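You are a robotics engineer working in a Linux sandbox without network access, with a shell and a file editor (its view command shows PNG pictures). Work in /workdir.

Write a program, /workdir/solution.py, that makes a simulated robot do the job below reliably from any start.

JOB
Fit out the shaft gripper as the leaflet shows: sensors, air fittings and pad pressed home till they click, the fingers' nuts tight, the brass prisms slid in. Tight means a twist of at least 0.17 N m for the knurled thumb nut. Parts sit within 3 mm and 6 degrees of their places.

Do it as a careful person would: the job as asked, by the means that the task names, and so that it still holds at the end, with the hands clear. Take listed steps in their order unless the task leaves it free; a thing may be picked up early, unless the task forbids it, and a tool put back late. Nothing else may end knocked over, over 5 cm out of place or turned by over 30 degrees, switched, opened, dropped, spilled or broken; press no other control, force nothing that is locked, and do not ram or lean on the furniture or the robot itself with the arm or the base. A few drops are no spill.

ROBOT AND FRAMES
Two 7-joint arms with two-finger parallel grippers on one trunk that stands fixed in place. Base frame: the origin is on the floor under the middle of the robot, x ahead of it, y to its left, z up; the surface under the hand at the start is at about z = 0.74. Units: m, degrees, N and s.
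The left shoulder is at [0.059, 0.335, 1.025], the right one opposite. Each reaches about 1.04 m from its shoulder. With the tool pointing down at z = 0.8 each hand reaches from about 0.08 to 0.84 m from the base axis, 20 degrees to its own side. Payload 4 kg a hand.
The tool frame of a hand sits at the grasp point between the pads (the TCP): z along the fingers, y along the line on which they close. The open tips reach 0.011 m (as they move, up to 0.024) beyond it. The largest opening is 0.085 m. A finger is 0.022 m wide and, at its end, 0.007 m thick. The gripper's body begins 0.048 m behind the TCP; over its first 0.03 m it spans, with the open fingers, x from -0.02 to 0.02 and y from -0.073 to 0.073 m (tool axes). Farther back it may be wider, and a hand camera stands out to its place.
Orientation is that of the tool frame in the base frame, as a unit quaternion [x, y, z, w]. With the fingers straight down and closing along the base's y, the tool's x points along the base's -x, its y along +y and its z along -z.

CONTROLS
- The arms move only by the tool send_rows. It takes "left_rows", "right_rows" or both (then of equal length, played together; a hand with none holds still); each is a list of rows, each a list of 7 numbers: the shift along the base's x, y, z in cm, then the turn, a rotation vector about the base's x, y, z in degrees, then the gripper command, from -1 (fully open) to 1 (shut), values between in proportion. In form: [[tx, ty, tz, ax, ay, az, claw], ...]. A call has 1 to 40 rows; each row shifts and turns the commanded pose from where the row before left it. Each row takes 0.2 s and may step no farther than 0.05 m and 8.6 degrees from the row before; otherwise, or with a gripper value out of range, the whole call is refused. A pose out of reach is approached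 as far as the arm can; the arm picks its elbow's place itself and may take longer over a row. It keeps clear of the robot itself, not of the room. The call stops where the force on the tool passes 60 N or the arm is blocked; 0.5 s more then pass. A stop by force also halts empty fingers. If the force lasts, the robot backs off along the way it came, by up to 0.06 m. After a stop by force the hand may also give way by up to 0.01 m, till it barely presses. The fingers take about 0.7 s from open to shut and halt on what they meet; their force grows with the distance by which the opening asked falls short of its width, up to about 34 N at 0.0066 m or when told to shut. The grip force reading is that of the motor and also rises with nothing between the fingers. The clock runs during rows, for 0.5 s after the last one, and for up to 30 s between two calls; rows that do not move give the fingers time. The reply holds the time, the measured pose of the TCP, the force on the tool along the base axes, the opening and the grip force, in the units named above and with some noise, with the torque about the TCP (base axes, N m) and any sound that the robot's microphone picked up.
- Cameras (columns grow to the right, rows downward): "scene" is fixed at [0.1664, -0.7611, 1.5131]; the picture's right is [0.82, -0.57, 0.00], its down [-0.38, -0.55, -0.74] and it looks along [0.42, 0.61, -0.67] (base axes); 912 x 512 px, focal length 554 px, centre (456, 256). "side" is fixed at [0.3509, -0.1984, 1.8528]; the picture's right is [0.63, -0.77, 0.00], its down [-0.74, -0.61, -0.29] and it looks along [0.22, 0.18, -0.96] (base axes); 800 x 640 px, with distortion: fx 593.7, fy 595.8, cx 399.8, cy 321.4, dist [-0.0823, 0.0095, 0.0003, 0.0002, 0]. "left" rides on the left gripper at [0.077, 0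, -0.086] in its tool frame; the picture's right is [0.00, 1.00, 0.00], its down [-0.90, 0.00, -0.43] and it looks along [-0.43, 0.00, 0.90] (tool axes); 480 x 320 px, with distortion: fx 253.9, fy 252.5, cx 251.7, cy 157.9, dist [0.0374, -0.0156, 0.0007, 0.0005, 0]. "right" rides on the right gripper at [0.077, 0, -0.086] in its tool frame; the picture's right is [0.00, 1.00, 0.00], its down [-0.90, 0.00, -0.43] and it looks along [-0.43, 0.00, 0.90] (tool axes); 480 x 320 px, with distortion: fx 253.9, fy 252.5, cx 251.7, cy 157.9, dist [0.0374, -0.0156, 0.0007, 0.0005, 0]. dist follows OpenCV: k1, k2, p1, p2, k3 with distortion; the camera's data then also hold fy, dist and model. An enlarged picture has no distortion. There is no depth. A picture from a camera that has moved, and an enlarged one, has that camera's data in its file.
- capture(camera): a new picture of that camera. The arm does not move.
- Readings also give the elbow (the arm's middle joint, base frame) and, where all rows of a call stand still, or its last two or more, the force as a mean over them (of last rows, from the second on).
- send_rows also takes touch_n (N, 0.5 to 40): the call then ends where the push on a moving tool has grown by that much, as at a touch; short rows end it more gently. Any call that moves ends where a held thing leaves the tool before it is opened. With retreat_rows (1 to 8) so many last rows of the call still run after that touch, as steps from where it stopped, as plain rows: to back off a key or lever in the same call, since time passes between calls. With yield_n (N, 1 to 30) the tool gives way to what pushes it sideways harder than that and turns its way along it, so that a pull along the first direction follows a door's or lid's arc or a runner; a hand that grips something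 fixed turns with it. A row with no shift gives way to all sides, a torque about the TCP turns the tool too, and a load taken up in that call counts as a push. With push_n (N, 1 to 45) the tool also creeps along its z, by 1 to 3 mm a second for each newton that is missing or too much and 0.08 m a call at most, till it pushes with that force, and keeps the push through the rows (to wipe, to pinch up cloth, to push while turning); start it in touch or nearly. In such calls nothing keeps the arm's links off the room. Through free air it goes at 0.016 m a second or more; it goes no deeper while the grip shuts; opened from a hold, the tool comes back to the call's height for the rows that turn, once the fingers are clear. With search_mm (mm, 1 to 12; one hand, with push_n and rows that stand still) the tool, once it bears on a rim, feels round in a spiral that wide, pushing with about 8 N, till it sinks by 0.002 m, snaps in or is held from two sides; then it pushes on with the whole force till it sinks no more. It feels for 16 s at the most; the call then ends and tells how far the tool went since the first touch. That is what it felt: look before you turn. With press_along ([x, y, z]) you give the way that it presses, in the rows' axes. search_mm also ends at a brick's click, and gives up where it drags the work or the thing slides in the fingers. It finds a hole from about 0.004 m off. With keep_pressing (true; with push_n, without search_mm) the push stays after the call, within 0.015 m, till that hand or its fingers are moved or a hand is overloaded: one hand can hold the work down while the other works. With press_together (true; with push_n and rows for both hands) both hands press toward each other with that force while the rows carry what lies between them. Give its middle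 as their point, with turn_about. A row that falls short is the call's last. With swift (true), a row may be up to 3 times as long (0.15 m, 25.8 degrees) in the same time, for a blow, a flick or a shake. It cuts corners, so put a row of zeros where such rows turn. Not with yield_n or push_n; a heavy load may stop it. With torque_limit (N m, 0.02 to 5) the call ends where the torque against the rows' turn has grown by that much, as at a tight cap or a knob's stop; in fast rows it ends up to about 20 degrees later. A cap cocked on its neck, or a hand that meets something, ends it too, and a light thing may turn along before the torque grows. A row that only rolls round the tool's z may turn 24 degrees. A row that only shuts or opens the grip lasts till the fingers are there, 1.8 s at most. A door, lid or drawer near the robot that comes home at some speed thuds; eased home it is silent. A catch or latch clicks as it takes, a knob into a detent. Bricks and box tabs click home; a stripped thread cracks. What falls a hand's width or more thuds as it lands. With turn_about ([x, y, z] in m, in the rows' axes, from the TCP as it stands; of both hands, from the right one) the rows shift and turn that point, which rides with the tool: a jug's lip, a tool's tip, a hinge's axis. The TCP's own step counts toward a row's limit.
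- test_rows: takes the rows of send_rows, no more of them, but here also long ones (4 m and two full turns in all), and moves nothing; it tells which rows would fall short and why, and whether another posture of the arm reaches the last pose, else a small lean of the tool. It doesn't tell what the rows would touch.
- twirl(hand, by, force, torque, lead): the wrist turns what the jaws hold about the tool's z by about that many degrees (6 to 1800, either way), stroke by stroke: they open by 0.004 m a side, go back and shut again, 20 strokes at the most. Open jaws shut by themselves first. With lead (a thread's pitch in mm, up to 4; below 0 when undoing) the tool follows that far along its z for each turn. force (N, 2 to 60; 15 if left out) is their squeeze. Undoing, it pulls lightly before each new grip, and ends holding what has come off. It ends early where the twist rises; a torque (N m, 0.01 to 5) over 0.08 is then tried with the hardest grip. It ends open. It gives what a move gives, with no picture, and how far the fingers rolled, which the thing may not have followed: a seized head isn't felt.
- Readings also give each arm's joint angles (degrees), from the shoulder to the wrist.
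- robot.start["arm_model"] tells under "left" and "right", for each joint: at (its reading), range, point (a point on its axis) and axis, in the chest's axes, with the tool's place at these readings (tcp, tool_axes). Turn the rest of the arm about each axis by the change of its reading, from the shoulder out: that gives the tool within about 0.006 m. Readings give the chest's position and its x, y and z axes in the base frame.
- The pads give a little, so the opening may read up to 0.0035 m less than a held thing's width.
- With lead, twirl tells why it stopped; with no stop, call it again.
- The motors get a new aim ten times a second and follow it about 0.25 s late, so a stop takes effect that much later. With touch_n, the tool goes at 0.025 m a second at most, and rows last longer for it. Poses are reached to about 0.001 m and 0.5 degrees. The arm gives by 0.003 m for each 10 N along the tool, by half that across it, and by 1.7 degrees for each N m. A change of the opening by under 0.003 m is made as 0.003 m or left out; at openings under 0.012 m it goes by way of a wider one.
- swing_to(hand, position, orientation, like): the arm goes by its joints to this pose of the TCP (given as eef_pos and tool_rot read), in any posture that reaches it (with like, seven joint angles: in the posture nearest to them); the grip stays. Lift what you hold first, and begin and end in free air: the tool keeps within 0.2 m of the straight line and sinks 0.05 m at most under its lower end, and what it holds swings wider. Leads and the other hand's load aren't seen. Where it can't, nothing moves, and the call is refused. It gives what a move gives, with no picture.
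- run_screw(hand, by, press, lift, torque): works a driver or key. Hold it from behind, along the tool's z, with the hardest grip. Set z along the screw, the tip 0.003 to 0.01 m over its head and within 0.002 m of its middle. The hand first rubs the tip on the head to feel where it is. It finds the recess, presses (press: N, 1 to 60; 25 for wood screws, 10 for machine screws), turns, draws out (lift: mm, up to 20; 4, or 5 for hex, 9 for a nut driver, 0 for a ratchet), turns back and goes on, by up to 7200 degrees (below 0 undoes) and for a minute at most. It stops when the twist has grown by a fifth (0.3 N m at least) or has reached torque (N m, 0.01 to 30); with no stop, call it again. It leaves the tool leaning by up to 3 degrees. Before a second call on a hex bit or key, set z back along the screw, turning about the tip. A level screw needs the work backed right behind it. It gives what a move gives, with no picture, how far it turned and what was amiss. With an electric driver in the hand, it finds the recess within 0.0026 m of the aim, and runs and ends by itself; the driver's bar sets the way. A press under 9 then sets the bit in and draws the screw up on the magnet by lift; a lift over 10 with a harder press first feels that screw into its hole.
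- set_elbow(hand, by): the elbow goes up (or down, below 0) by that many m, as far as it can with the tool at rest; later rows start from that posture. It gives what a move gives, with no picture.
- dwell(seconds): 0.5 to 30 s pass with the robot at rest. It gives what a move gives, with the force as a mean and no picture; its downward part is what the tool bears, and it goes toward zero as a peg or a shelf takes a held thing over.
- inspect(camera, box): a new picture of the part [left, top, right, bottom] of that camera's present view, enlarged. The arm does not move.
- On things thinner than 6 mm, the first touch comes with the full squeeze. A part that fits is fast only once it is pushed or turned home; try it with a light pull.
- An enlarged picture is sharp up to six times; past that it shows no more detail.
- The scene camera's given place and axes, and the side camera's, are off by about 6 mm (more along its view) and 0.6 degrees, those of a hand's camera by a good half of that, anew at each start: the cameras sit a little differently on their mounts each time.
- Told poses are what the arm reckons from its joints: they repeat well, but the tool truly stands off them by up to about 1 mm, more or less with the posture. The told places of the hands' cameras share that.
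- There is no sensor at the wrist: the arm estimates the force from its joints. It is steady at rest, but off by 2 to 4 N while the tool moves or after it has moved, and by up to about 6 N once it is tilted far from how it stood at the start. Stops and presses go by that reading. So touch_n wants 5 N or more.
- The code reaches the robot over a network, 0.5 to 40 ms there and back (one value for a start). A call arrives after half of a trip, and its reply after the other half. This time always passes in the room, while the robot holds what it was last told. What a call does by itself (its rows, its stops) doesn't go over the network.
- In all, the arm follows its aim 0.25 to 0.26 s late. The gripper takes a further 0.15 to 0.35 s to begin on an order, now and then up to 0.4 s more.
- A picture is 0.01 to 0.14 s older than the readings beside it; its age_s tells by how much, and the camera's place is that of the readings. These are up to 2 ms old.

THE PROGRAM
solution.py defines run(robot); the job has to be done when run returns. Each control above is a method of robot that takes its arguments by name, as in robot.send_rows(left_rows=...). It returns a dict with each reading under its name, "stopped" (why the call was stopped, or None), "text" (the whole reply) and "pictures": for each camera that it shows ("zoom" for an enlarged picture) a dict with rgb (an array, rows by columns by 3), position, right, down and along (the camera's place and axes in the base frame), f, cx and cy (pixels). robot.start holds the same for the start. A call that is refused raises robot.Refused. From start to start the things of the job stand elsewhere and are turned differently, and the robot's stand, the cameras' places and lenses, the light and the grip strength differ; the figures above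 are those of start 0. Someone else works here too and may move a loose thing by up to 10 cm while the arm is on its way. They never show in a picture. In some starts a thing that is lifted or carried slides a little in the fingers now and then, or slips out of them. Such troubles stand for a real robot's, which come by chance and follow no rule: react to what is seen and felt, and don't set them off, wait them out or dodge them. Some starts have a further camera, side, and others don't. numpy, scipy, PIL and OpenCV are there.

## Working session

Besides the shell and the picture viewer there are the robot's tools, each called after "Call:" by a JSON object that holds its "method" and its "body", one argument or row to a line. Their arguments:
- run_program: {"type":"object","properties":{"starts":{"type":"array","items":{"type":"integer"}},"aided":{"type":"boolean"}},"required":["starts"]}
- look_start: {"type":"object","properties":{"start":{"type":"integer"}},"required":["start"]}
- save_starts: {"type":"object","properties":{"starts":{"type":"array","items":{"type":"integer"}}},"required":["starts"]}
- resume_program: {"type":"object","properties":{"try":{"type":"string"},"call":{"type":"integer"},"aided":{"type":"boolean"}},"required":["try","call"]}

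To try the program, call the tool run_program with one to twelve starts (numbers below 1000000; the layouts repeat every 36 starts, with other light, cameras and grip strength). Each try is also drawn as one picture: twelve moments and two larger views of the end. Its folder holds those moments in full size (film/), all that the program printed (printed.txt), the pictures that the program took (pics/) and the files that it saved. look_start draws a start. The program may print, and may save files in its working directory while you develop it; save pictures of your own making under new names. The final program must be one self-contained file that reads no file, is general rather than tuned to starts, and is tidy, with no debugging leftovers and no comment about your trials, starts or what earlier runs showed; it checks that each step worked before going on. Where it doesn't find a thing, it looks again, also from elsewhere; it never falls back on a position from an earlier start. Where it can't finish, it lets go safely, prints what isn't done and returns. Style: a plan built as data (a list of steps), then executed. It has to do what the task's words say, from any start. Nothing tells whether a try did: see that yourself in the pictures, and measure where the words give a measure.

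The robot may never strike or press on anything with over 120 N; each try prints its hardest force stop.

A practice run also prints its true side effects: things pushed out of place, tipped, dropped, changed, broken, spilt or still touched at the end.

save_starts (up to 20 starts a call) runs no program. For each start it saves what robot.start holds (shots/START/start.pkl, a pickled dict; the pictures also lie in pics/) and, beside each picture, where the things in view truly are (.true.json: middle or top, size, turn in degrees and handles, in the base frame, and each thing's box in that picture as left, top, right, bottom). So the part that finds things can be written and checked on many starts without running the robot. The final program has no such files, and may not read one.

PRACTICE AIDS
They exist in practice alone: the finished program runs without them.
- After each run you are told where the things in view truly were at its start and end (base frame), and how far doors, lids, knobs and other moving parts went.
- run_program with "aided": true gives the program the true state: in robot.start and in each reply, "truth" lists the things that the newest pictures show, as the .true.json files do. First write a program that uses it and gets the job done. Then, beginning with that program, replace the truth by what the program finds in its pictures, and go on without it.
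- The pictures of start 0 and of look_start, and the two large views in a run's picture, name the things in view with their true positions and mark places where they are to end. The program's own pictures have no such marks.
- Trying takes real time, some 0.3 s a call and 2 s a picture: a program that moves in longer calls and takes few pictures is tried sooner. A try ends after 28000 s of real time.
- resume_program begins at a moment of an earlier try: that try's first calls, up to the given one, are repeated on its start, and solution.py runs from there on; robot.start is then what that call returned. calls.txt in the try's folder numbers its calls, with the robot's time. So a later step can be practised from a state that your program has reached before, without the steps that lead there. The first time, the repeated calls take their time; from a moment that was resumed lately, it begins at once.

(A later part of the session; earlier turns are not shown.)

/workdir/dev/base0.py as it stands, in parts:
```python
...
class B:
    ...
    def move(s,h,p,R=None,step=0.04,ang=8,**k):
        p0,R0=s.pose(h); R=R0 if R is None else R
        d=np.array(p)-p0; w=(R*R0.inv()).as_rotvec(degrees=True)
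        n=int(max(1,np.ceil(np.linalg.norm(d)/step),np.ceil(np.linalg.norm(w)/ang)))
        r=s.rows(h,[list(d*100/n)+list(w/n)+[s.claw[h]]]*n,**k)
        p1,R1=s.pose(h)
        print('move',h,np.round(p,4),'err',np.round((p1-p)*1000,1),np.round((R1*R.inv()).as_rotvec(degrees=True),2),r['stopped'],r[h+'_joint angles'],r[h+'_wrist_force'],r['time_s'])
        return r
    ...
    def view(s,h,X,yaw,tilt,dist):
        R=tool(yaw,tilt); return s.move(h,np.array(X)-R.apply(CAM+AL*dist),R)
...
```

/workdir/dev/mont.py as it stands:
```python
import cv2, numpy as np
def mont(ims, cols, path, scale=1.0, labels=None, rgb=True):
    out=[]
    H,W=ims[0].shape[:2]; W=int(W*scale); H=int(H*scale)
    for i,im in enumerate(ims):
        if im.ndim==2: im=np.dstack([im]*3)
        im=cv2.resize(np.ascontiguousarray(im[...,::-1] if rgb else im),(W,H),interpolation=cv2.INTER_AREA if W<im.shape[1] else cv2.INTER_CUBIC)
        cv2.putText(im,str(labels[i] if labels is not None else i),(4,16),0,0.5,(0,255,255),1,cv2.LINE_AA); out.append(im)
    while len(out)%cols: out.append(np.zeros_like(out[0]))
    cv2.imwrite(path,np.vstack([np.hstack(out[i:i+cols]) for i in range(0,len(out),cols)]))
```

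View /workdir/v/a.png

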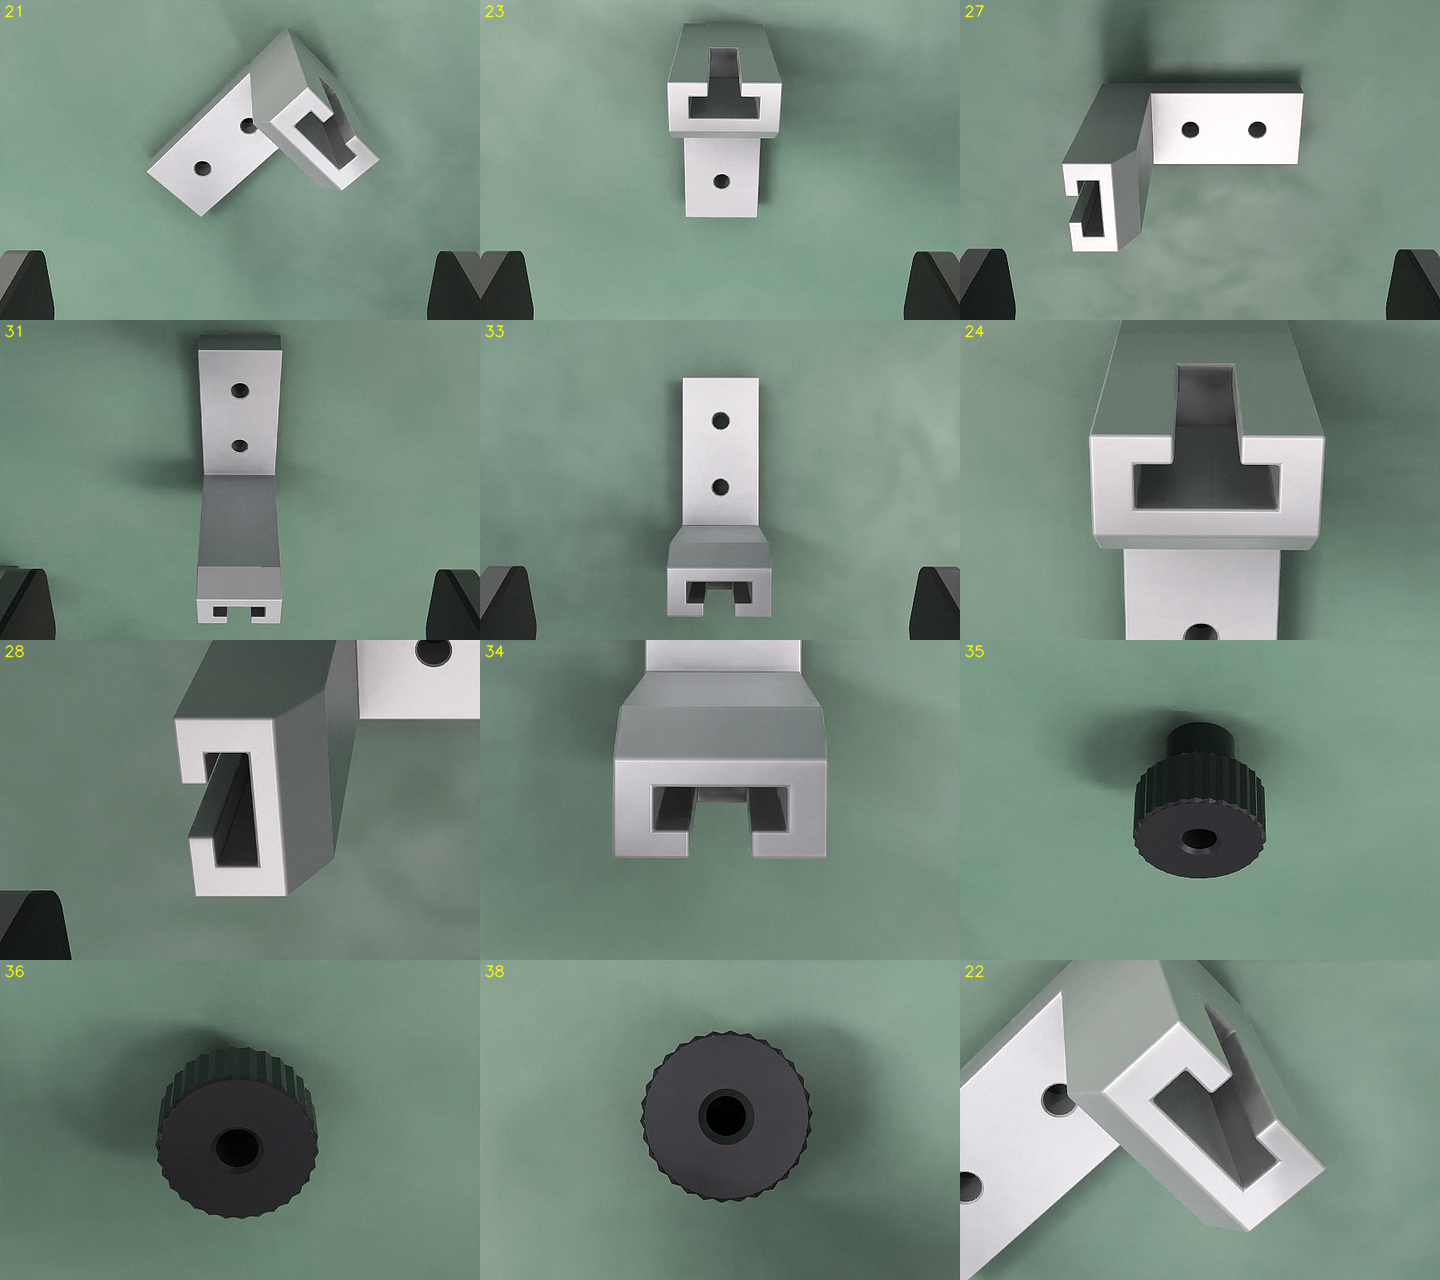

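View /workdir/v/b.png

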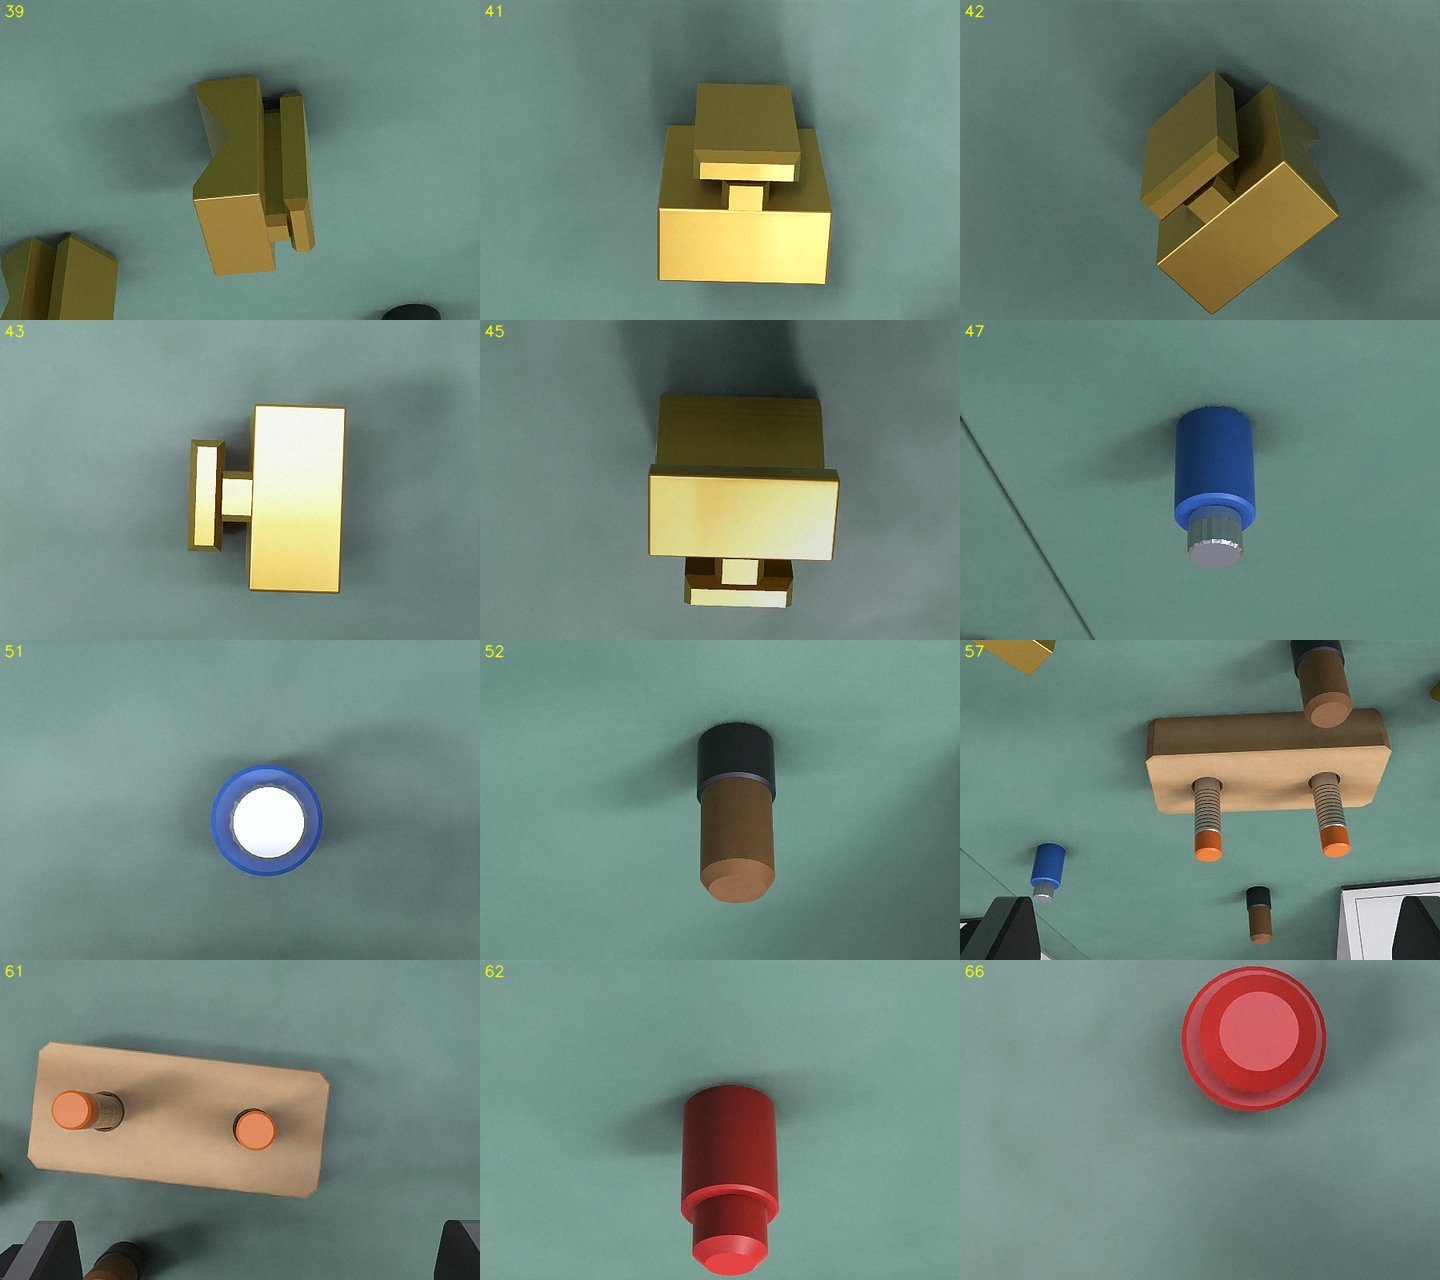

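```bash
mkdir -p /workdir/src; cd /workdir/src; cat > a_geom.py <<'EOF'
import itertools
from dataclasses import dataclass, field

import cv2
import numpy as np
from scipy.spatial import ConvexHull
from scipy.spatial.transform import Rotation

MM = 0.001
TABLE_Z = 0.74


# ---------------------------------------------------------------- poses (4 x 4 matrices)

def pose(xyz=(0, 0, 0), rotvec=(0, 0, 0)):
    """A pose from a position in m and a rotation vector in degrees."""
    T = np.eye(4)
    T[:3, :3] = cv2.Rodrigues(np.radians(np.asarray(rotvec, float)))[0]
    T[:3, 3] = xyz
    return T


def flat(x, y, z, yaw=0.0):
    return pose((x, y, z), (0, 0, yaw))


def inverse(T):
    out = np.eye(4)
    out[:3, :3] = T[:3, :3].T
    out[:3, 3] = -T[:3, :3].T @ T[:3, 3]
    return out


def apply(T, points):
    return np.asarray(points, float) @ T[:3, :3].T + T[:3, 3]


def shifted(T, by):
    out = T.copy()
    out[:3, 3] += by
    return out


def raised(T, dz):
    return shifted(T, (0, 0, dz))


def turned(T, rotvec, about=None):
    """T turned about axes of the base frame that run through a point (its own origin by default)."""
    about = T[:3, 3] if about is None else np.asarray(about)
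    return pose(about, rotvec) @ shifted(T, -about)


def turn_between(A, B):
    """The rotation vector, in degrees about the base axes, that takes A to B."""
    return Rotation.from_matrix(B[:3, :3] @ A[:3, :3].T).as_rotvec(degrees=True)


def yaw_of(T):
    return np.degrees(np.arctan2(T[1, 0], T[0, 0]))


def tilt_of(T):
    return np.degrees(np.arccos(np.clip(T[2, 2], -1, 1)))


def wrap(angle):
    return (angle + 180.0) % 360.0 - 180.0


def norm(v):
    return float(np.linalg.norm(v))


def unit(v):
    v = np.asarray(v, float)
    return v / np.maximum(np.linalg.norm(v, axis=-1, keepdims=True), 1e-12)
EOF
cd ../dev; cat > tri.py <<'EOF'
import numpy as np, pickle
A=pickle.load(open('../runs/004_start0/log.pkl','rb')); Bq=pickle.load(open('../runs/005_start0/log.pkl','rb'))
def ray(p,u,v):
    d=p['along']+p['right']*(u%480+.5-p['cx'])/p['f']+p['down']*(v%320+.5-p['cy'])/p['f']; return p['position'],d/np.linalg.norm(d)
def tri(L,obs):
    M=np.zeros((3,3)); b=np.zeros(3)
    for i,u,v in obs:
        o,d=ray(L[i][2],u,v); Q=np.eye(3)-np.outer(d,d); M+=Q; b+=Q@o
    return np.round(np.linalg.solve(M,b)*1000,1)
if __name__=='__main__':
    print('pin',tri(A,[(0,263,193),(5,722,150),(10,1195,164),(20,244,495),(30,757,506),(35,1241,506)]))
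    print('slide inner corner near right',tri(A,[(0,230,139),(5,665,59),(10,1171,109),(20,222,528),(30,794,561),(35,1290,588)]))
    print('socket',tri(A,[(0,194,196),(5,612,156),(10,1135,224),(20,244,566),(30,848,513),(35,1349,508)]))
    print('stud',tri(A,[(0,156,157),(5,534,97),(10,1064,228),(20,203,606)]))
    print('dowel',tri(A,[(0,189,156),(5,596,91),(10,1093,196),(20,204,570),(30,846,551)]))
    print('nipple',tri(A,[(0,184,105),(10,1048,145),(20,161,571),(35,1350,625),(30,838,574)]))
    print('manifold corner',tri(A,[(0,163,94),(10,1033,152),(20,150,591)]))
    print('plate corner',tri(A,[(0,141,90),(10,1014,158),(20,151,610)]))
    print('body corner',tri(A,[(0,135,131),(5,507,46),(20,184,621),(35,1426,597)]))
EOF
python3 tri.py
```

```text
pin [ 631.9 -127.9  808.9]
slide inner corner near right [ 590.1 -150.7  803. ]
socket [ 632.3 -188.7  818.3]
stud [ 598.7 -221.2  819. ]
dowel [ 598.  -193.3  812.3]
nipple [ 552.5 -202.2  787.9]
manifold corner [ 543.  -224.3  772. ]
plate corner [ 536.6 -251.3  755.2]
body corner [ 576.1 -242.5  802. ]
```

```bash
cd /workdir/src; cat > b_shape.py <<'EOF'


# ---------------------------------------------------------------- shapes made of convex solids

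class Solid:
    """A convex solid: its corners, its face planes and its sharp edges."""

    def __init__(self, corners_mm, colour, edges=True):
        self.corners = np.asarray(corners_mm, float) * MM
        self.colour = colour
        hull = ConvexHull(self.corners)
        self.planes = np.unique(np.round(hull.equations, 7), axis=0)
        self.edges = []
        if edges:
            on = np.abs(self.corners @ self.planes[:, :3].T + self.planes[:, 3]) < 1e-6
            for i, j in itertools.combinations(hull.vertices, 2):
                normals = self.planes[on[i] & on[j], :3]
                if len(normals) > 1 and (normals @ normals.T).min() < 0.97:
                    self.edges.append((self.corners[i], self.corners[j]))

    def distance(self, points):
        """Below 0 inside; outside, a lower bound of the distance."""
        return (points @ self.planes[:, :3].T + self.planes[:, 3]).max(-1)

    def hides(self, eye, points, grow):
        """Which of the points lie behind the solid, seen from the eye."""
        at_eye = self.planes[:, :3] @ eye + self.planes[:, 3] - grow
        rate = (points - eye) @ self.planes[:, :3].T
        rate[np.abs(rate) < 1e-12] = 1e-12
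        cross = -at_eye / rate
        return np.where(rate < 0, cross, 0).max(1) < np.where(rate > 0, cross, 1).min(1)


def box(x0, x1, y0, y1, z0, z1, colour, edges=True):
    return Solid(list(itertools.product((x0, x1), (y0, y1), (z0, z1))), colour, edges)


def extrusion(profile_xz, y0, y1, colour):
    return Solid([(x, y, z) for x, z in profile_xz for y in (y0, y1)], colour)


def bevelled_post(x, y, half_x, half_y, bevel, z0, z1, colour):
    outline = [(sx * a, sy * b) for sx in (-1, 1) for sy in (-1, 1)
               for a, b in ((half_x, half_y - bevel), (half_x - bevel, half_y))]
    return Solid([(x + a, y + b, z) for a, b in outline for z in (z0, z1)], colour)


class Lathe(Solid):
    """A convex turned solid about a vertical axis, from its (radius, height) profile."""

    def __init__(self, profile_mm, colour, x=0.0, y=0.0, sides=20):
        angles = np.arange(sides) * 2 * np.pi / sides
        super().__init__([(x + r * np.cos(a), y + r * np.sin(a), z) for r, z in profile_mm for a in angles],
                         colour, edges=False)
        self.axis = np.array([x, y]) * MM
        self.profile = np.asarray(profile_mm, float) * MM

    def outline(self, eye):
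        """The straight parts of the silhouette, as pairs of end points."""
        to_eye = eye[:2] - self.axis
        for (r0, z0), (r1, z1) in zip(self.profile, self.profile[1:]):
            cosine = (r0 + (r1 - r0) * (eye[2] - z0) / (z1 - z0)) / max(norm(to_eye), 1e-9)
            if abs(cosine) < 0.98:
                for side in (-1, 1):
                    a = np.arctan2(to_eye[1], to_eye[0]) + side * np.arccos(cosine)
                    way = np.array([np.cos(a), np.sin(a)])
                    yield np.r_[self.axis + r0 * way, z0], np.r_[self.axis + r1 * way, z1]


def along_lines(lines, spacing):
    """Points on straight lines with their directions, as rows of six numbers."""
    rows = [np.zeros((0, 6))]
    for a, b in lines:
        n = max(1, int(round(norm(b - a) / spacing)))
        rows.append(np.c_[a + np.outer((np.arange(n) + 0.5) / n, b - a), np.tile(unit(b - a), (n, 1))])
    return np.vstack(rows)


def along_ring(x, y, z, radius, spacing):
    n = max(8, int(2 * np.pi * radius / spacing))
    a = (np.arange(n) + 0.5) * 2 * np.pi / n
    return np.c_[x + radius * np.cos(a), y + radius * np.sin(a), np.full(n, z), -np.sin(a), np.cos(a), np.zeros(n)]


class Shape:
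    """A rigid thing: convex solids, and holes' rims as (x, y, z, radius) in mm."""

    def __init__(self, solids, rims=(), spacing=0.8):
        self.solids = solids
        self.spacing = spacing * MM
        self.corners = np.vstack([s.corners for s in solids])
        self.corners = self.corners[ConvexHull(self.corners).vertices]
        self.middle = (self.corners.min(0) + self.corners.max(0)) / 2
        self.radius = np.linalg.norm(self.corners - self.middle, axis=1).max()
        rings = [(*s.axis, z, r) for s in solids if isinstance(s, Lathe) for r, z in s.profile]
        samples = np.vstack([along_lines([e for s in solids for e in s.edges], self.spacing)]
                            + [along_ring(*ring, self.spacing) for ring in rings])
        self.samples = np.vstack([samples[self._sharp(samples)]]
                                 + [along_ring(*(np.array(rim) * MM), self.spacing) for rim in rims])

    def _sharp(self, samples):
        """Drops the seams at which two solids join flush."""
        u = unit(np.cross(samples[:, 3:], (0.31, 0.57, 0.76)))
        v = np.cross(samples[:, 3:], u)
        a = np.arange(24) * np.pi / 12
        around = samples[:, None, :3] + 0.15 * MM * (u[:, None] * np.cos(a)[:, None] + v[:, None] * np.sin(a)[:, None])
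        share = (self.distance(around) < 1e-7).mean(1)
        return (np.abs(share - 0.5) > 0.02) & (share < 0.95)

    def distance(self, points):
        return np.min([s.distance(points) for s in self.solids], axis=0)

    def hides(self, eye, points, grow):
        hidden = np.zeros(len(points), bool)
        rays = unit(points - eye)
        near = np.linalg.norm(np.cross(rays, self.middle - eye), axis=1) < self.radius + max(grow, 0) + MM
        for s in self.solids:
            test = np.flatnonzero(near & ~hidden)
            hidden[test] = s.hides(eye, points[test], grow)
        return hidden

    def edges_seen_from(self, eye):
        lines = [line for s in self.solids if isinstance(s, Lathe) for line in s.outline(eye)]
        samples = np.vstack([self.samples, along_lines(lines, self.spacing)])
        return samples[~self.hides(eye, samples[:, :3], -0.06 * MM)]
EOF
cd ../dev; cat > ba0.py <<'EOF'
import numpy as np, pickle
from scipy.optimize import least_squares
exec(open('../src/a_geom.py').read())
from tri import A,Bq
def camT(p):
    T=np.eye(4); T[:3,:3]=Rotation.from_matrix(np.c_[p['right'],p['down'],p['along']]).as_matrix(); T[:3,3]=p['position']; return T
obs={'pin':[(0,263,193),(5,722,150),(10,1195,164),(20,244,495),(30,757,506),(35,1241,506)],
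'slide':[(0,230,139),(5,665,59),(10,1171,109),(20,187,528),(30,794,561),(35,1290,588)],
'slideL':[(0,297,139),(5,778,59),(10,1171,109),(20,187,461),(30,716,559),(35,1192,588)],
'socket':[(0,194,196),(5,612,156),(10,1135,224),(20,244,566),(30,848,513),(35,1349,508)],
'socketL':[(0,334,196),(5,831,156),(10,1265,110),(20,244,424),(30,668,513),(35,1135,506)],
'stud':[(0,156,157),(5,534,97),(10,1064,228),(20,203,606)],
'dowel':[(0,189,156),(5,596,91),(10,1093,196),(20,204,570),(30,846,551)],
'nipple':[(0,184,105),(10,1048,145),(20,161,571),(35,1350,625),(30,838,574)],
'nipple2':[(0,236,105),(10,1088,100),(20,161,520),(35,1275,623),(30,782,574)],
'mani':[(0,163,94),(10,1033,152),(20,150,591)],
'plate':[(0,141,90),(10,1014,158),(20,151,610)],
'bodyc':[(0,135,131),(5,507,46),(20,184,621),(35,1426,597)]}
obs['slide']=[o for o in obs['slide'] if o[0]!=10]
from tri import tri
names=list(obs); X0=np.array([tri(A,obs[n])/1000 for n in names])
def res(x):
    D=pose(x[:3],x[3:6]); X=x[6:].reshape(-1,3); r=list(x[:3]/0.005)+list(x[3:6]/0.5)
    for n,P in zip(names,X):
        for i,u,v in obs[n]:
            p=A[i][2]; c=apply(inverse(camT(p)@D),P); r+=[p['cx']+p['f']*c[0]/c[2]-u%480-.5,p['cy']+p['f']*c[1]/c[2]-v%320-.5]
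    return np.array(r)
s=least_squares(res,np.r_[np.zeros(6),X0.ravel()],loss='soft_l1',x_scale=np.r_[[1e-3]*3,[.1]*3,[1e-3]*X0.size])
print(s.x[:6],np.std(s.fun)); X=s.x[6:].reshape(-1,3)
print(X[0])
for n,P in zip(names,X): print(n,np.round((P-[X[0][0],X[0][1],0.74])*1000,1))
EOF
python3 ba0.py
```

```text
[-0.00439438 -0.00277083  0.00233179  0.07946571  0.00695799 -0.18065734] 2.6115595798252467
[ 0.63062546 -0.1281488   0.80107772]
pin [ 0.   0.  61.1]
slide [-50.9 -30.6  58.8]
slideL [-50.9  30.2  58.2]
socket [  0.3 -62.1  70.8]
socketL [ 0.2 62.2 71.2]
stud [-35.5 -93.2  79.3]
dowel [-35.4 -66.9  66.5]
nipple [-81.8 -75.6  38.6]
nipple2 [-81.4 -25.6  38.6]
mani [-91.4 -97.5  30.6]
plate [ -97.5 -124.2   12.5]
bodyc [ -56.5 -117.1   54.8]
```

```bash
cd /workdir/src; cat > d_fit.py <<'EOF'


# ---------------------------------------------------------------- pictures, and shapes fitted to their edges

class View:
    """An undistorted picture of a hand's camera, with the place that the arm tells for that camera."""

    def __init__(self, picture, mount_error):
        self.rgb = np.asarray(picture["rgb"], np.float32)
        self.f = float(picture["f"])
        self.centre = np.array([picture["cx"], picture["cy"]]) - 0.5
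        self.told = np.eye(4)
        axes = np.c_[picture["right"], picture["down"], picture["along"]]
        self.told[:3, :3] = Rotation.from_matrix(axes).as_matrix()
        self.told[:3, 3] = picture["position"]
        self.camera = self.told @ mount_error
        self.covers = []
        self._blurred = {}

    def pixels(self, in_camera):
        return self.f * in_camera[..., :2] / np.maximum(in_camera[..., 2:], 0.01) + self.centre

    def project(self, points):
        return self.pixels(apply(inverse(self.camera), points))

    def inside(self, pixels, border=2.0):
        return ((pixels > border) & (pixels < np.array(self.rgb.shape[1::-1]) - 1 - border)).all(-1)

    def on_level(self, pixels, z):
        rays = np.c_[(np.atleast_2d(pixels) - self.centre) / self.f, np.ones(len(np.atleast_2d(pixels)))]
        rays = rays @ self.camera[:3, :3].T
        return self.camera[:3, 3] + rays * ((z - self.camera[2, 3]) / np.minimum(rays[:, 2:], -0.05))

    def colours(self, pixels, blur=0.6):
        if blur not in self._blurred:
            self._blurred[blur] = cv2.GaussianBlur(self.rgb, (0, 0), blur)
        return lookup(self._blurred[blur], pixels)

    def unhidden(self, points, covers=()):
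        """Which points of the base frame are in the picture and not behind the jaws or the given things."""
        free = self.inside(self.project(points))
        for shape, T in list(self.covers) + list(covers):
            to_shape = inverse(T)
            test = np.flatnonzero(free)
            free[test] = ~shape.hides(apply(to_shape, self.camera[:3, 3]), apply(to_shape, points[test]), 0.7 * MM)
        return free


def lookup(image, pixels):
    """The picture's values at fractional pixels, an array of any shape with 2 as its last size."""
    flat_pixels = pixels.reshape(-1, 2).astype(np.float32)
    count = len(flat_pixels)
    grid = np.zeros(((count // 1024 + 1) * 1024, 2), np.float32)
    grid[:count] = flat_pixels
    values = cv2.remap(image, grid.reshape(-1, 1024, 2), None, cv2.INTER_LINEAR, borderMode=cv2.BORDER_REPLICATE)
    return values.reshape(-1, *image.shape[2:])[:count].reshape(pixels.shape[:-1] + image.shape[2:])


class Matches:
    """For the visible edges of a shape, the nearest clear edges of a picture."""

    def __init__(self, view, shape, in_camera, reach, covers=()):
        samples = shape.edges_seen_from(inverse(in_camera)[:3, 3])
        samples = samples[view.unhidden(apply(view.camera @ in_camera, samples[:, :3]), covers)]
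        self.view, self.points = view, samples[:, :3]
        self.scale = view.f * MM / max(apply(in_camera, shape.middle)[2], 0.05)
        at = view.pixels(apply(in_camera, self.points))
        run = view.pixels(apply(in_camera, self.points + 0.1 * MM * samples[:, 3:])) - at
        self.length = np.linalg.norm(run, axis=1) * shape.spacing / (0.1 * MM)
        tangent = unit(run)
        self.normal = tangent[:, ::-1] * (1, -1)
        self.reach = float(np.clip(reach * self.scale, 2.0, 60.0))
        steps = np.arange(-int(self.reach) - 2, int(self.reach) + 3)
        line = at[:, None] + steps[:, None] * self.normal[:, None]
        colour = sum(view.colours(line + s * tangent[:, None]) for s in (-1.5, 0, 1.5)) / 3
        slope = np.linalg.norm(colour[:, 2:] - colour[:, :-2], axis=-1)
        contrast = slope / (colour[:, 1:-1].mean(-1) + 60)
        peak = (slope[:, 1:-1] >= slope[:, :-2]) & (slope[:, 1:-1] > slope[:, 2:])
        clear = np.clip((contrast[:, 1:-1] - 0.04) / 0.16, 0, 1) * peak
        merit = (clear + 0.3 * contrast[:, 1:-1] * peak) * np.exp(-(steps[2:-2] / self.reach) ** 2)
        k, rows = merit.argmax(1), np.arange(len(at))
        before, top, after = slope[rows, k], slope[rows, k + 1], slope[rows, k + 2]
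        fraction = np.clip(0.5 * (after - before) / np.maximum(2 * top - before - after, 1e-6), -0.5, 0.5)
        self.offset = steps[2:-2][k] + fraction
        self.target = at + self.offset[:, None] * self.normal
        self.clear = clear[rows, k]

    def residuals(self, in_camera):
        return ((self.view.pixels(apply(in_camera, self.points)) - self.target) * self.normal).sum(1)

    def weights(self, residuals, tight):
        spread = max(0.6, self.reach * tight)
        return self.clear * np.minimum(self.length / 8, 1) / (spread ** 2 + residuals ** 2)

    def support(self):
        """The share of the visible edges, by length, that the picture bears out."""
        near = np.exp(-(self.offset / max(1.2, 0.3 * self.scale)) ** 2)
        return float((np.minimum(3 * self.clear, 1) * near) @ self.length / max(self.length.sum(), 1.0))


def fit_edges(sightings, poses_of, sigma, reaches, start=None):
    """Finds the numbers x that lay shapes on the pictures' edges.

    sightings lists (view, shape, things that may hide it); poses_of(x) gives each shape's pose in its camera;
    sigma is how far each number may stray from 0; reaches (mm) is how far each round looks for an edge.
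    """
    sigma = np.asarray(sigma, float)
    x = np.zeros(len(sigma)) if start is None else np.array(start, float)
    for reach in reaches:
        matches = [Matches(view, shape, T, reach, covers) for (view, shape, covers), T in zip(sightings, poses_of(x))]

        def residuals(at):
            return np.concatenate([m.residuals(T) for m, T in zip(matches, poses_of(at))])

        r = residuals(x)
        J = np.stack([(residuals(x + d) - r) / 1e-3 for d in np.diag(sigma * 1e-3)], axis=1)
        cuts = np.cumsum([len(m.points) for m in matches])[:-1]
        step = np.zeros(len(x))
        for tight in (1.0, 0.5, 0.25, 0.15, 0.15):
            w = np.concatenate([m.weights(e, tight) for m, e in zip(matches, np.split(r + J @ step, cuts))])
            step = -np.linalg.solve(J.T @ (J * w[:, None]) + np.eye(len(x)), J.T @ (w * r) + x / sigma)
        x = x + step * sigma
    return x, [Matches(view, shape, T, reaches[-1], covers) for (view, shape, covers), T in zip(sightings, poses_of(x))]
EOF
cd ../dev; cat > meas.py <<'EOF'
import pickle, time
for f in ('a_geom','b_shape','d_fit'): exec(open(f'../src/{f}.py').read())
from mont import mont
def draw(view,items,scale=1):
    im=np.ascontiguousarray(view.rgb.astype(np.uint8)); im=cv2.resize(im,None,fx=scale,fy=scale,interpolation=cv2.INTER_CUBIC)
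    for shape,T in items:
        s=shape.edges_seen_from(inverse(T)[:3,3]); p=(view.pixels(apply(T,s[:,:3]))+.5)*scale-.5
        for u,v in np.round(p).astype(int):
            if 0<=u<im.shape[1] and 0<=v<im.shape[0]: im[v,u]=(255,0,255)
    return im
from scipy.spatial import cKDTree
def joint(build,dims,free,views,poses_of,x,sigma,reaches,dsig=2.0,index=None):
    """fit pose numbers and dims together"""
    sigma=np.array(sigma,float)
    pick=(lambda s,i:s) if index is None else (lambda s,i:s[index[i]])
    for reach in reaches:
        sh=build(dims); Ts=poses_of(x)
        M=[Matches(v,pick(sh,i),T,reach) for i,(v,T) in enumerate(zip(views,Ts))]
        res=lambda at: np.concatenate([m.residuals(T) for m,T in zip(M,poses_of(at))])
        r=res(x); J=[(res(x+d)-r)/1e-3 for d in np.diag(sigma*1e-3)]
        def alls(s,T):
            eye=inverse(T)[:3,3]
            return np.vstack([s.samples,along_lines([l for q in s.solids if isinstance(q,Lathe) for l in q.outline(eye)],s.spacing)])
        key=lambda S: np.c_[S[:,:3],0.004*(S[:,3:,None]*S[:,None,3:]).reshape(-1,9)]
        base=[]
        for i,(m,T) in enumerate(zip(M,Ts)):
            S=alls(pick(sh,i),T); base.append(S[cKDTree(S[:,:3]).query(m.points)[1]])
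        for k in free:
            s2=build({**dims,k:dims[k]+0.05}); col=[]
            for i,(m,T,S0) in enumerate(zip(M,Ts,base)):
                S=alls(pick(s2,i),T); S1=S[cKDTree(key(S)).query(key(S0))[1]]
                d=S1[:,:3]-S0[:,:3]; t=unit(S0[:,3:]+S1[:,3:]*np.sign((S0[:,3:]*S1[:,3:]).sum(1))[:,None]); d-=t*(d*t).sum(1)[:,None]
                d[np.linalg.norm(d,axis=1)>0.12*MM]=0
                col.append(((m.view.pixels(apply(T,m.points+d))-m.view.pixels(apply(T,m.points)))*m.normal).sum(1))
            J.append(np.concatenate(col)/0.05*dsig)
        J=np.stack(J,1); cuts=np.cumsum([len(m.points) for m in M])[:-1]; step=np.zeros(J.shape[1])
        for tight in (1,.5,.25,.15,.15):
            w=np.concatenate([m.weights(e,tight) for m,e in zip(M,np.split(r+J@step,cuts))])
            H=J.T@(J*w[:,None])+np.eye(J.shape[1])
            step=-np.linalg.solve(H,J.T@(w*r)+np.r_[x/sigma,np.zeros(len(free))])
        x=x+step[:len(x)]*sigma
        for k,s in zip(free,step[len(x):]): dims[k]=float(dims[k]+s*dsig)
    sd=np.sqrt(np.diag(np.linalg.inv(H)))[len(x):]*dsig
    print('support',np.round(np.mean([m.support() for m in M]),3),' '.join(f'{k}={dims[k]:.2f}' + (f'(±{s:.1f})' if s>.1 else '') for k,s in zip(free,sd)))
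    return x
EOF
cat > meas_body.py <<'EOF'
from meas import *
A=pickle.load(open('../runs/004_start0/log.pkl','rb'))[:50]; Bq=pickle.load(open('../runs/005_start0/log.pkl','rb'))[:21]
d=dict(sx0=20,sx1=51,sy0=30.4,sy1=112,sz=58,bx=56,by=117,bz=52,sock=62,sockh=12.5,sockb=1.5,sockz=71,sockr=6.3,sockr2=7.3,pinz=62,pinr=5,pinr2=4,row=35.5,stud=93,studz=80,studr=3,studr2=2.2,dow=67,dowz=67,dowr=3,dowr2=2,
       nx=-81.5,n1=25.5,n2=75.5,nz=39,nr=4,nr2=3,mx0=-92,mx1=-68,my=97.5,mz=28,px0=-98,px1=62,py=124,pz=10)
def build(d):
    globals().update(d)
    S=[box(px0,px1,-py,py,0,pz,'g'),box(mx0,mx1,-my,my,pz,mz,'g'),box(-bx,bx,-by,by,pz,bz,'k'),Lathe([(pinr,bz),(pinr,pinz-1),(pinr2,pinz)],'g')]
    rims=[]
    for sy in(-1,1):
        S.append(bevelled_post(0,sy*sock,sockh,sockh,sockb,bz,sockz,'k')); rims+=[(0,sy*sock,sockz,sockr2)]
        for n in(n1,n2): S.append(Lathe([(nr,mz),(nr,nz-1),(nr2,nz)],'y',nx,sy*n))
        for sx in(-1,1):
            S.append(box(sx*sx0,sx*sx1,sy*sy0,sy*sy1,bz,sz,'g'))
            S.append(Lathe([(studr,sz),(studr,studz-.8),(studr2,studz)],'g',sx*row,sy*stud))
            S.append(Lathe([(dowr,sz),(dowr,dowz-1),(dowr2,dowz)],'g',sx*row,sy*dow))
    return Shape(S,rims,1.2)
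L=A+Bq
views=[View(l[2],np.eye(4)) for l in L]
keys=sorted({tuple(l[2]['position']) for l in L}); st=[keys.index(tuple(l[2]['position'])) for l in L]
def poses_of(x):
    D={'right':pose(x[:3],x[3:6]),'left':pose(x[6:9],x[9:12])}; Bd=flat(0.6306+x[12],-0.1281+x[13],0.74,x[14])
    out=[]
    for l,v,s in zip(L,views,st):
        T=inverse(shifted(v.told,x[16+3*s:19+3*s])@D[l[1]])@Bd
        out.append(T)
    return out
sigma=[.004]*3+[.4]*3+[.004]*3+[.4]*3+[.01,.01,3,0.001]+[0.0001]*(3*len(keys))
x=np.zeros(len(sigma)); x[:6]=[-0.00439438,-0.00277083,0.00233179,0.07946571,0.00695799,-0.18065734]
t=time.time()
x=joint(build,d,[],views,poses_of,x,sigma,[8,6,4,3])
x=joint(build,d,list(d),views,poses_of,x,sigma,[4,3,2,1.5,1,.7,.5])
print(np.round(x[:16],5),np.round(x[16:]*1000,2),time.time()-t)
pickle.dump((x,d),open('body_fit.pkl','wb'))
sh=build(d); Ts=poses_of(x)
idx=[10,30,6,8,53,65]
mont([draw(views[i],[(sh,Ts[i])],1.5) for i in idx],2,'../v/a.png',labels=idx)
EOF
python3 meas_body.py
```

```text
support 0.472 
support 0.741 sx0=20.23 sx1=51.09 sy0=30.06 sy1=110.67 sz=59.12 bx=56.97 by=117.57 bz=50.91 sock=61.46 sockh=11.56 sockb=1.39 sockz=73.49 sockr=6.30(±2.0) sockr2=7.00 pinz=63.66 pinr=4.63 pinr2=4.71 row=35.66 stud=92.17 studz=80.89 studr=2.95 studr2=1.79 dow=66.39 dowz=68.39 dowr=2.91 dowr2=1.90 nx=-81.25 n1=24.78 n2=74.33 nz=41.53 nr=3.87 nr2=2.76 mx0=-94.53 mx1=-67.96 my=98.53 mz=29.61 px0=-98.59 px1=61.22 py=124.53 pz=10.90
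[-3.8500e-03 -3.0300e-03  3.9000e-03 -1.0260e-02 -2.6640e-02  1.7231e-01
 -1.1000e-04 -8.0000e-04 -1.3900e-03 -4.6432e-01 -7.3520e-02  3.6470e-02
  2.5000e-04 -2.2000e-04 -6.4740e-02  0.0000e+00] [-0.13  0.63 -0.06  0.    0.35  0.13  0.03  0.18  0.11  0.14  0.21 -0.01
 -0.02  0.22  0.13  0.03  0.35  0.03 -0.26 -0.51  0.15  0.17  0.49  0.09
  0.13 -0.16 -0.29 -0.14 -0.18  0.13  0.2   0.65  0.21  0.21  0.57 -0.02
 -0.35 -0.17 -0.38  0.05 -0.57 -0.18 -0.04 -0.38 -0.06 -0.23 -0.57 -0.24
 -0.23 -0.23  0.33 -0.06  0.48 -0.17 -0.08  0.5  -0.16  0.15 -0.35 -0.08
  0.1  -0.45  0.02  0.08 -0.28 -0.17  0.04 -0.33 -0.21  0.17 -0.15  0.38
  0.06 -0.29  0.07] 398.46785855293274
```

View /workdir/v/a.png

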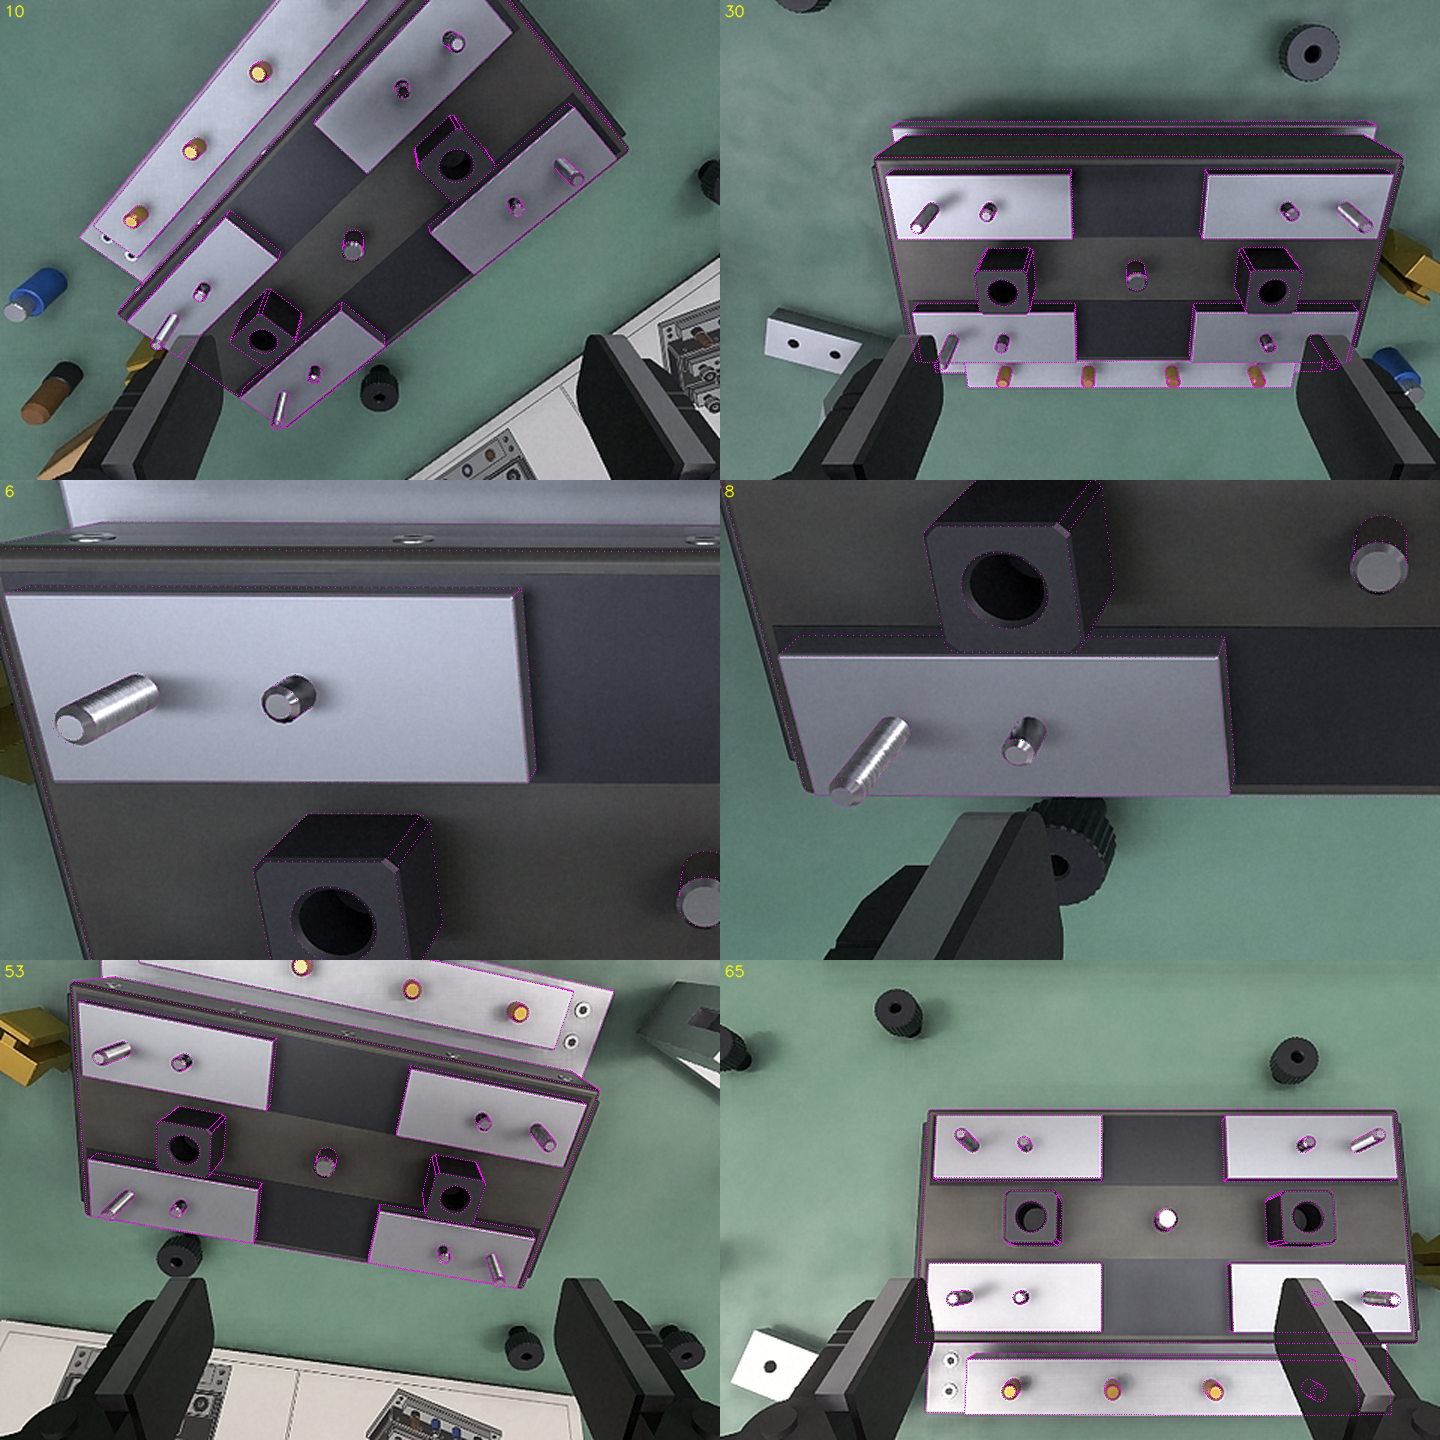

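```bash
cd /workdir/dev; export OMP_NUM_THREADS=1 OPENBLAS_NUM_THREADS=1; cat > meas_body2.py <<'EOF'
src=open('meas_body.py').read()
exec(src[:src.index('t=time.time()')])
from scipy.optimize import least_squares
x,d=pickle.load(open('body_fit.pkl','rb'))
Ts=poses_of(x)
k=1.009
d={a:b*k for a,b in d.items()}; d['pinr']=4.8; d['pinr2']=3.6; d['pinz']+=1
sh=build(d)
for T in Ts: T[:3,3]*=k
out={}
for s in range(len(keys)):
    ids=[i for i in range(len(L)) if st[i]==s]
# group by station (consecutive 'body' tags)
grp=[]
for i,l in enumerate(L):
    if l[0]=='body': grp.append([])
    grp[-1].append(i)
res=[]
for g in grp:
    T0=Ts[g[0]]
    f=lambda y:[T0@pose(y[:3],y[3:6])]*len(g)
    y,M=fit_edges([(views[i],sh,()) for i in g],f,[.003]*3+[1]*3,[1,.7,.5])
    T=f(y)[0]
    def r(z):
        Tn=T@pose(z[:3]*MM,z[3:6]); o=[]
        for m in M:
            c=apply(Tn,m.points); q=c[:,:2]/c[:,2:]; q=q*(1+z[6]/100)*[1,1+z[9]/100]+z[7:9]/254
            o.append(((m.view.f*q+m.view.centre+z[10:12]-m.target)*m.normal).sum(1)*m.clear)
        return np.concatenate(o)
    s=least_squares(r,np.zeros(12),loss='cauchy',f_scale=0.4)
    print(L[g[0]][1],np.round(s.x[6:],2),round(np.mean([m.support() for m in M]),2))
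    res.append((L[g[0]][1],views[g[0]].told,T,L[g[0]][3][L[g[0]][1]+'_joint angles']))
for h in('right','left'):
    R=[r for r in res if r[0]==h]
    def e(z):
        o=[]
        for _,told,T,q in R:
            W=told@pose(z[:3]*MM,z[3:6])@T@flat(0,0,.06); Bd=flat(.6306+z[6]*MM,-.1281+z[7]*MM,.8+z[8]*MM,z[9])
            o.append(np.r_[(W[:3,3]-Bd[:3,3])/MM,turn_between(Bd,W)*5])
        return np.concatenate(o)
    s=least_squares(e,np.zeros(10)); print(h,np.round(s.x,2)); print(np.round(s.fun.reshape(-1,6)/[1,1,1,5,5,5],2))
EOF
python3 meas_body2.py
```

```text
right [-0.49  0.03 -3.05 -0.01  0.05  0.27] 0.76
right [0.23 0.26 0.06 0.07 0.05 0.04] 0.67
right [ 0.86 -2.39 -0.45  0.23 -0.02  0.03] 0.7
right [-0.27  0.41  0.53 -0.22  0.02  0.23] 0.77
right [-0.6   2.63  0.07 -0.21 -0.14  0.03] 0.85
right [ 1.02  0.07  1.9  -0.11 -0.12 -0.03] 0.77
right [-0.35 -0.28  0.08  0.08 -0.02  0.08] 0.72
right [-0.29  0.78 -2.4   0.07 -0.2   0.13] 0.72
right [ 0.29 -0.17  0.71 -0.16  0.03  0.14] 0.77
right [ 0.12 -0.45  0.44 -0.14  0.06  0.19] 0.84
left [-0.98 -0.55 -0.35  0.12 -0.14  0.12] 0.72
left [-0.75  0.52 -1.49  0.09 -0.14  0.05] 0.72
left [-1.22  0.44 -2.23  0.17 -0.06  0.14] 0.72
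left [-1.22  0.19 -2.4   0.18  0.03  0.07] 0.73
left [ 0.23  0.79 -0.88  0.15  0.05  0.14] 0.79
left [-1.87  0.22  2.5   0.28  0.06  0.02] 0.81
left [ 1.17  0.15  1.18 -0.   -0.22  0.18] 0.78
right [-3.48 -3.02  0.87 -0.02 -0.12  0.38  0.15  0.08  0.17 -0.29]
[[ 0.25 -0.36  0.04 -0.03 -0.1   0.04]
 [-0.2   0.22  0.16 -0.07  0.01 -0.04]
 [-0.16 -0.    0.02  0.06  0.09  0.  ]
 [ 0.15 -0.09  0.22 -0.07 -0.07 -0.01]
 [ 0.01  0.14 -0.16 -0.04  0.04  0.03]
 [-0.07  0.17  0.14  0.04 -0.01 -0.03]
 [-0.02 -0.12 -0.35 -0.08  0.03  0.03]
 [ 0.07 -0.14  0.01 -0.12 -0.1   0.01]
 [-0.    0.03 -0.1  -0.01  0.03 -0.  ]
 [-0.02  0.15 -0.01 -0.02 -0.09 -0.02]]
left [-0.36 -0.9  -3.1  -0.44 -0.05 -0.06  0.25 -1.07 -1.13  0.04]
[[ 0.1  -0.22  0.13  0.01 -0.03  0.02]
 [ 0.02  0.06 -0.07 -0.02 -0.04 -0.03]
 [-0.08  0.19 -0.06  0.02 -0.04 -0.02]
 [ 0.06  0.06 -0.18  0.04  0.01  0.02]
 [-0.08 -0.12 -0.02 -0.03  0.01  0.  ]
 [ 0.    0.01 -0.01 -0.01 -0.06  0.01]
 [-0.01  0.02  0.22  0.05 -0.02  0.01]]
```

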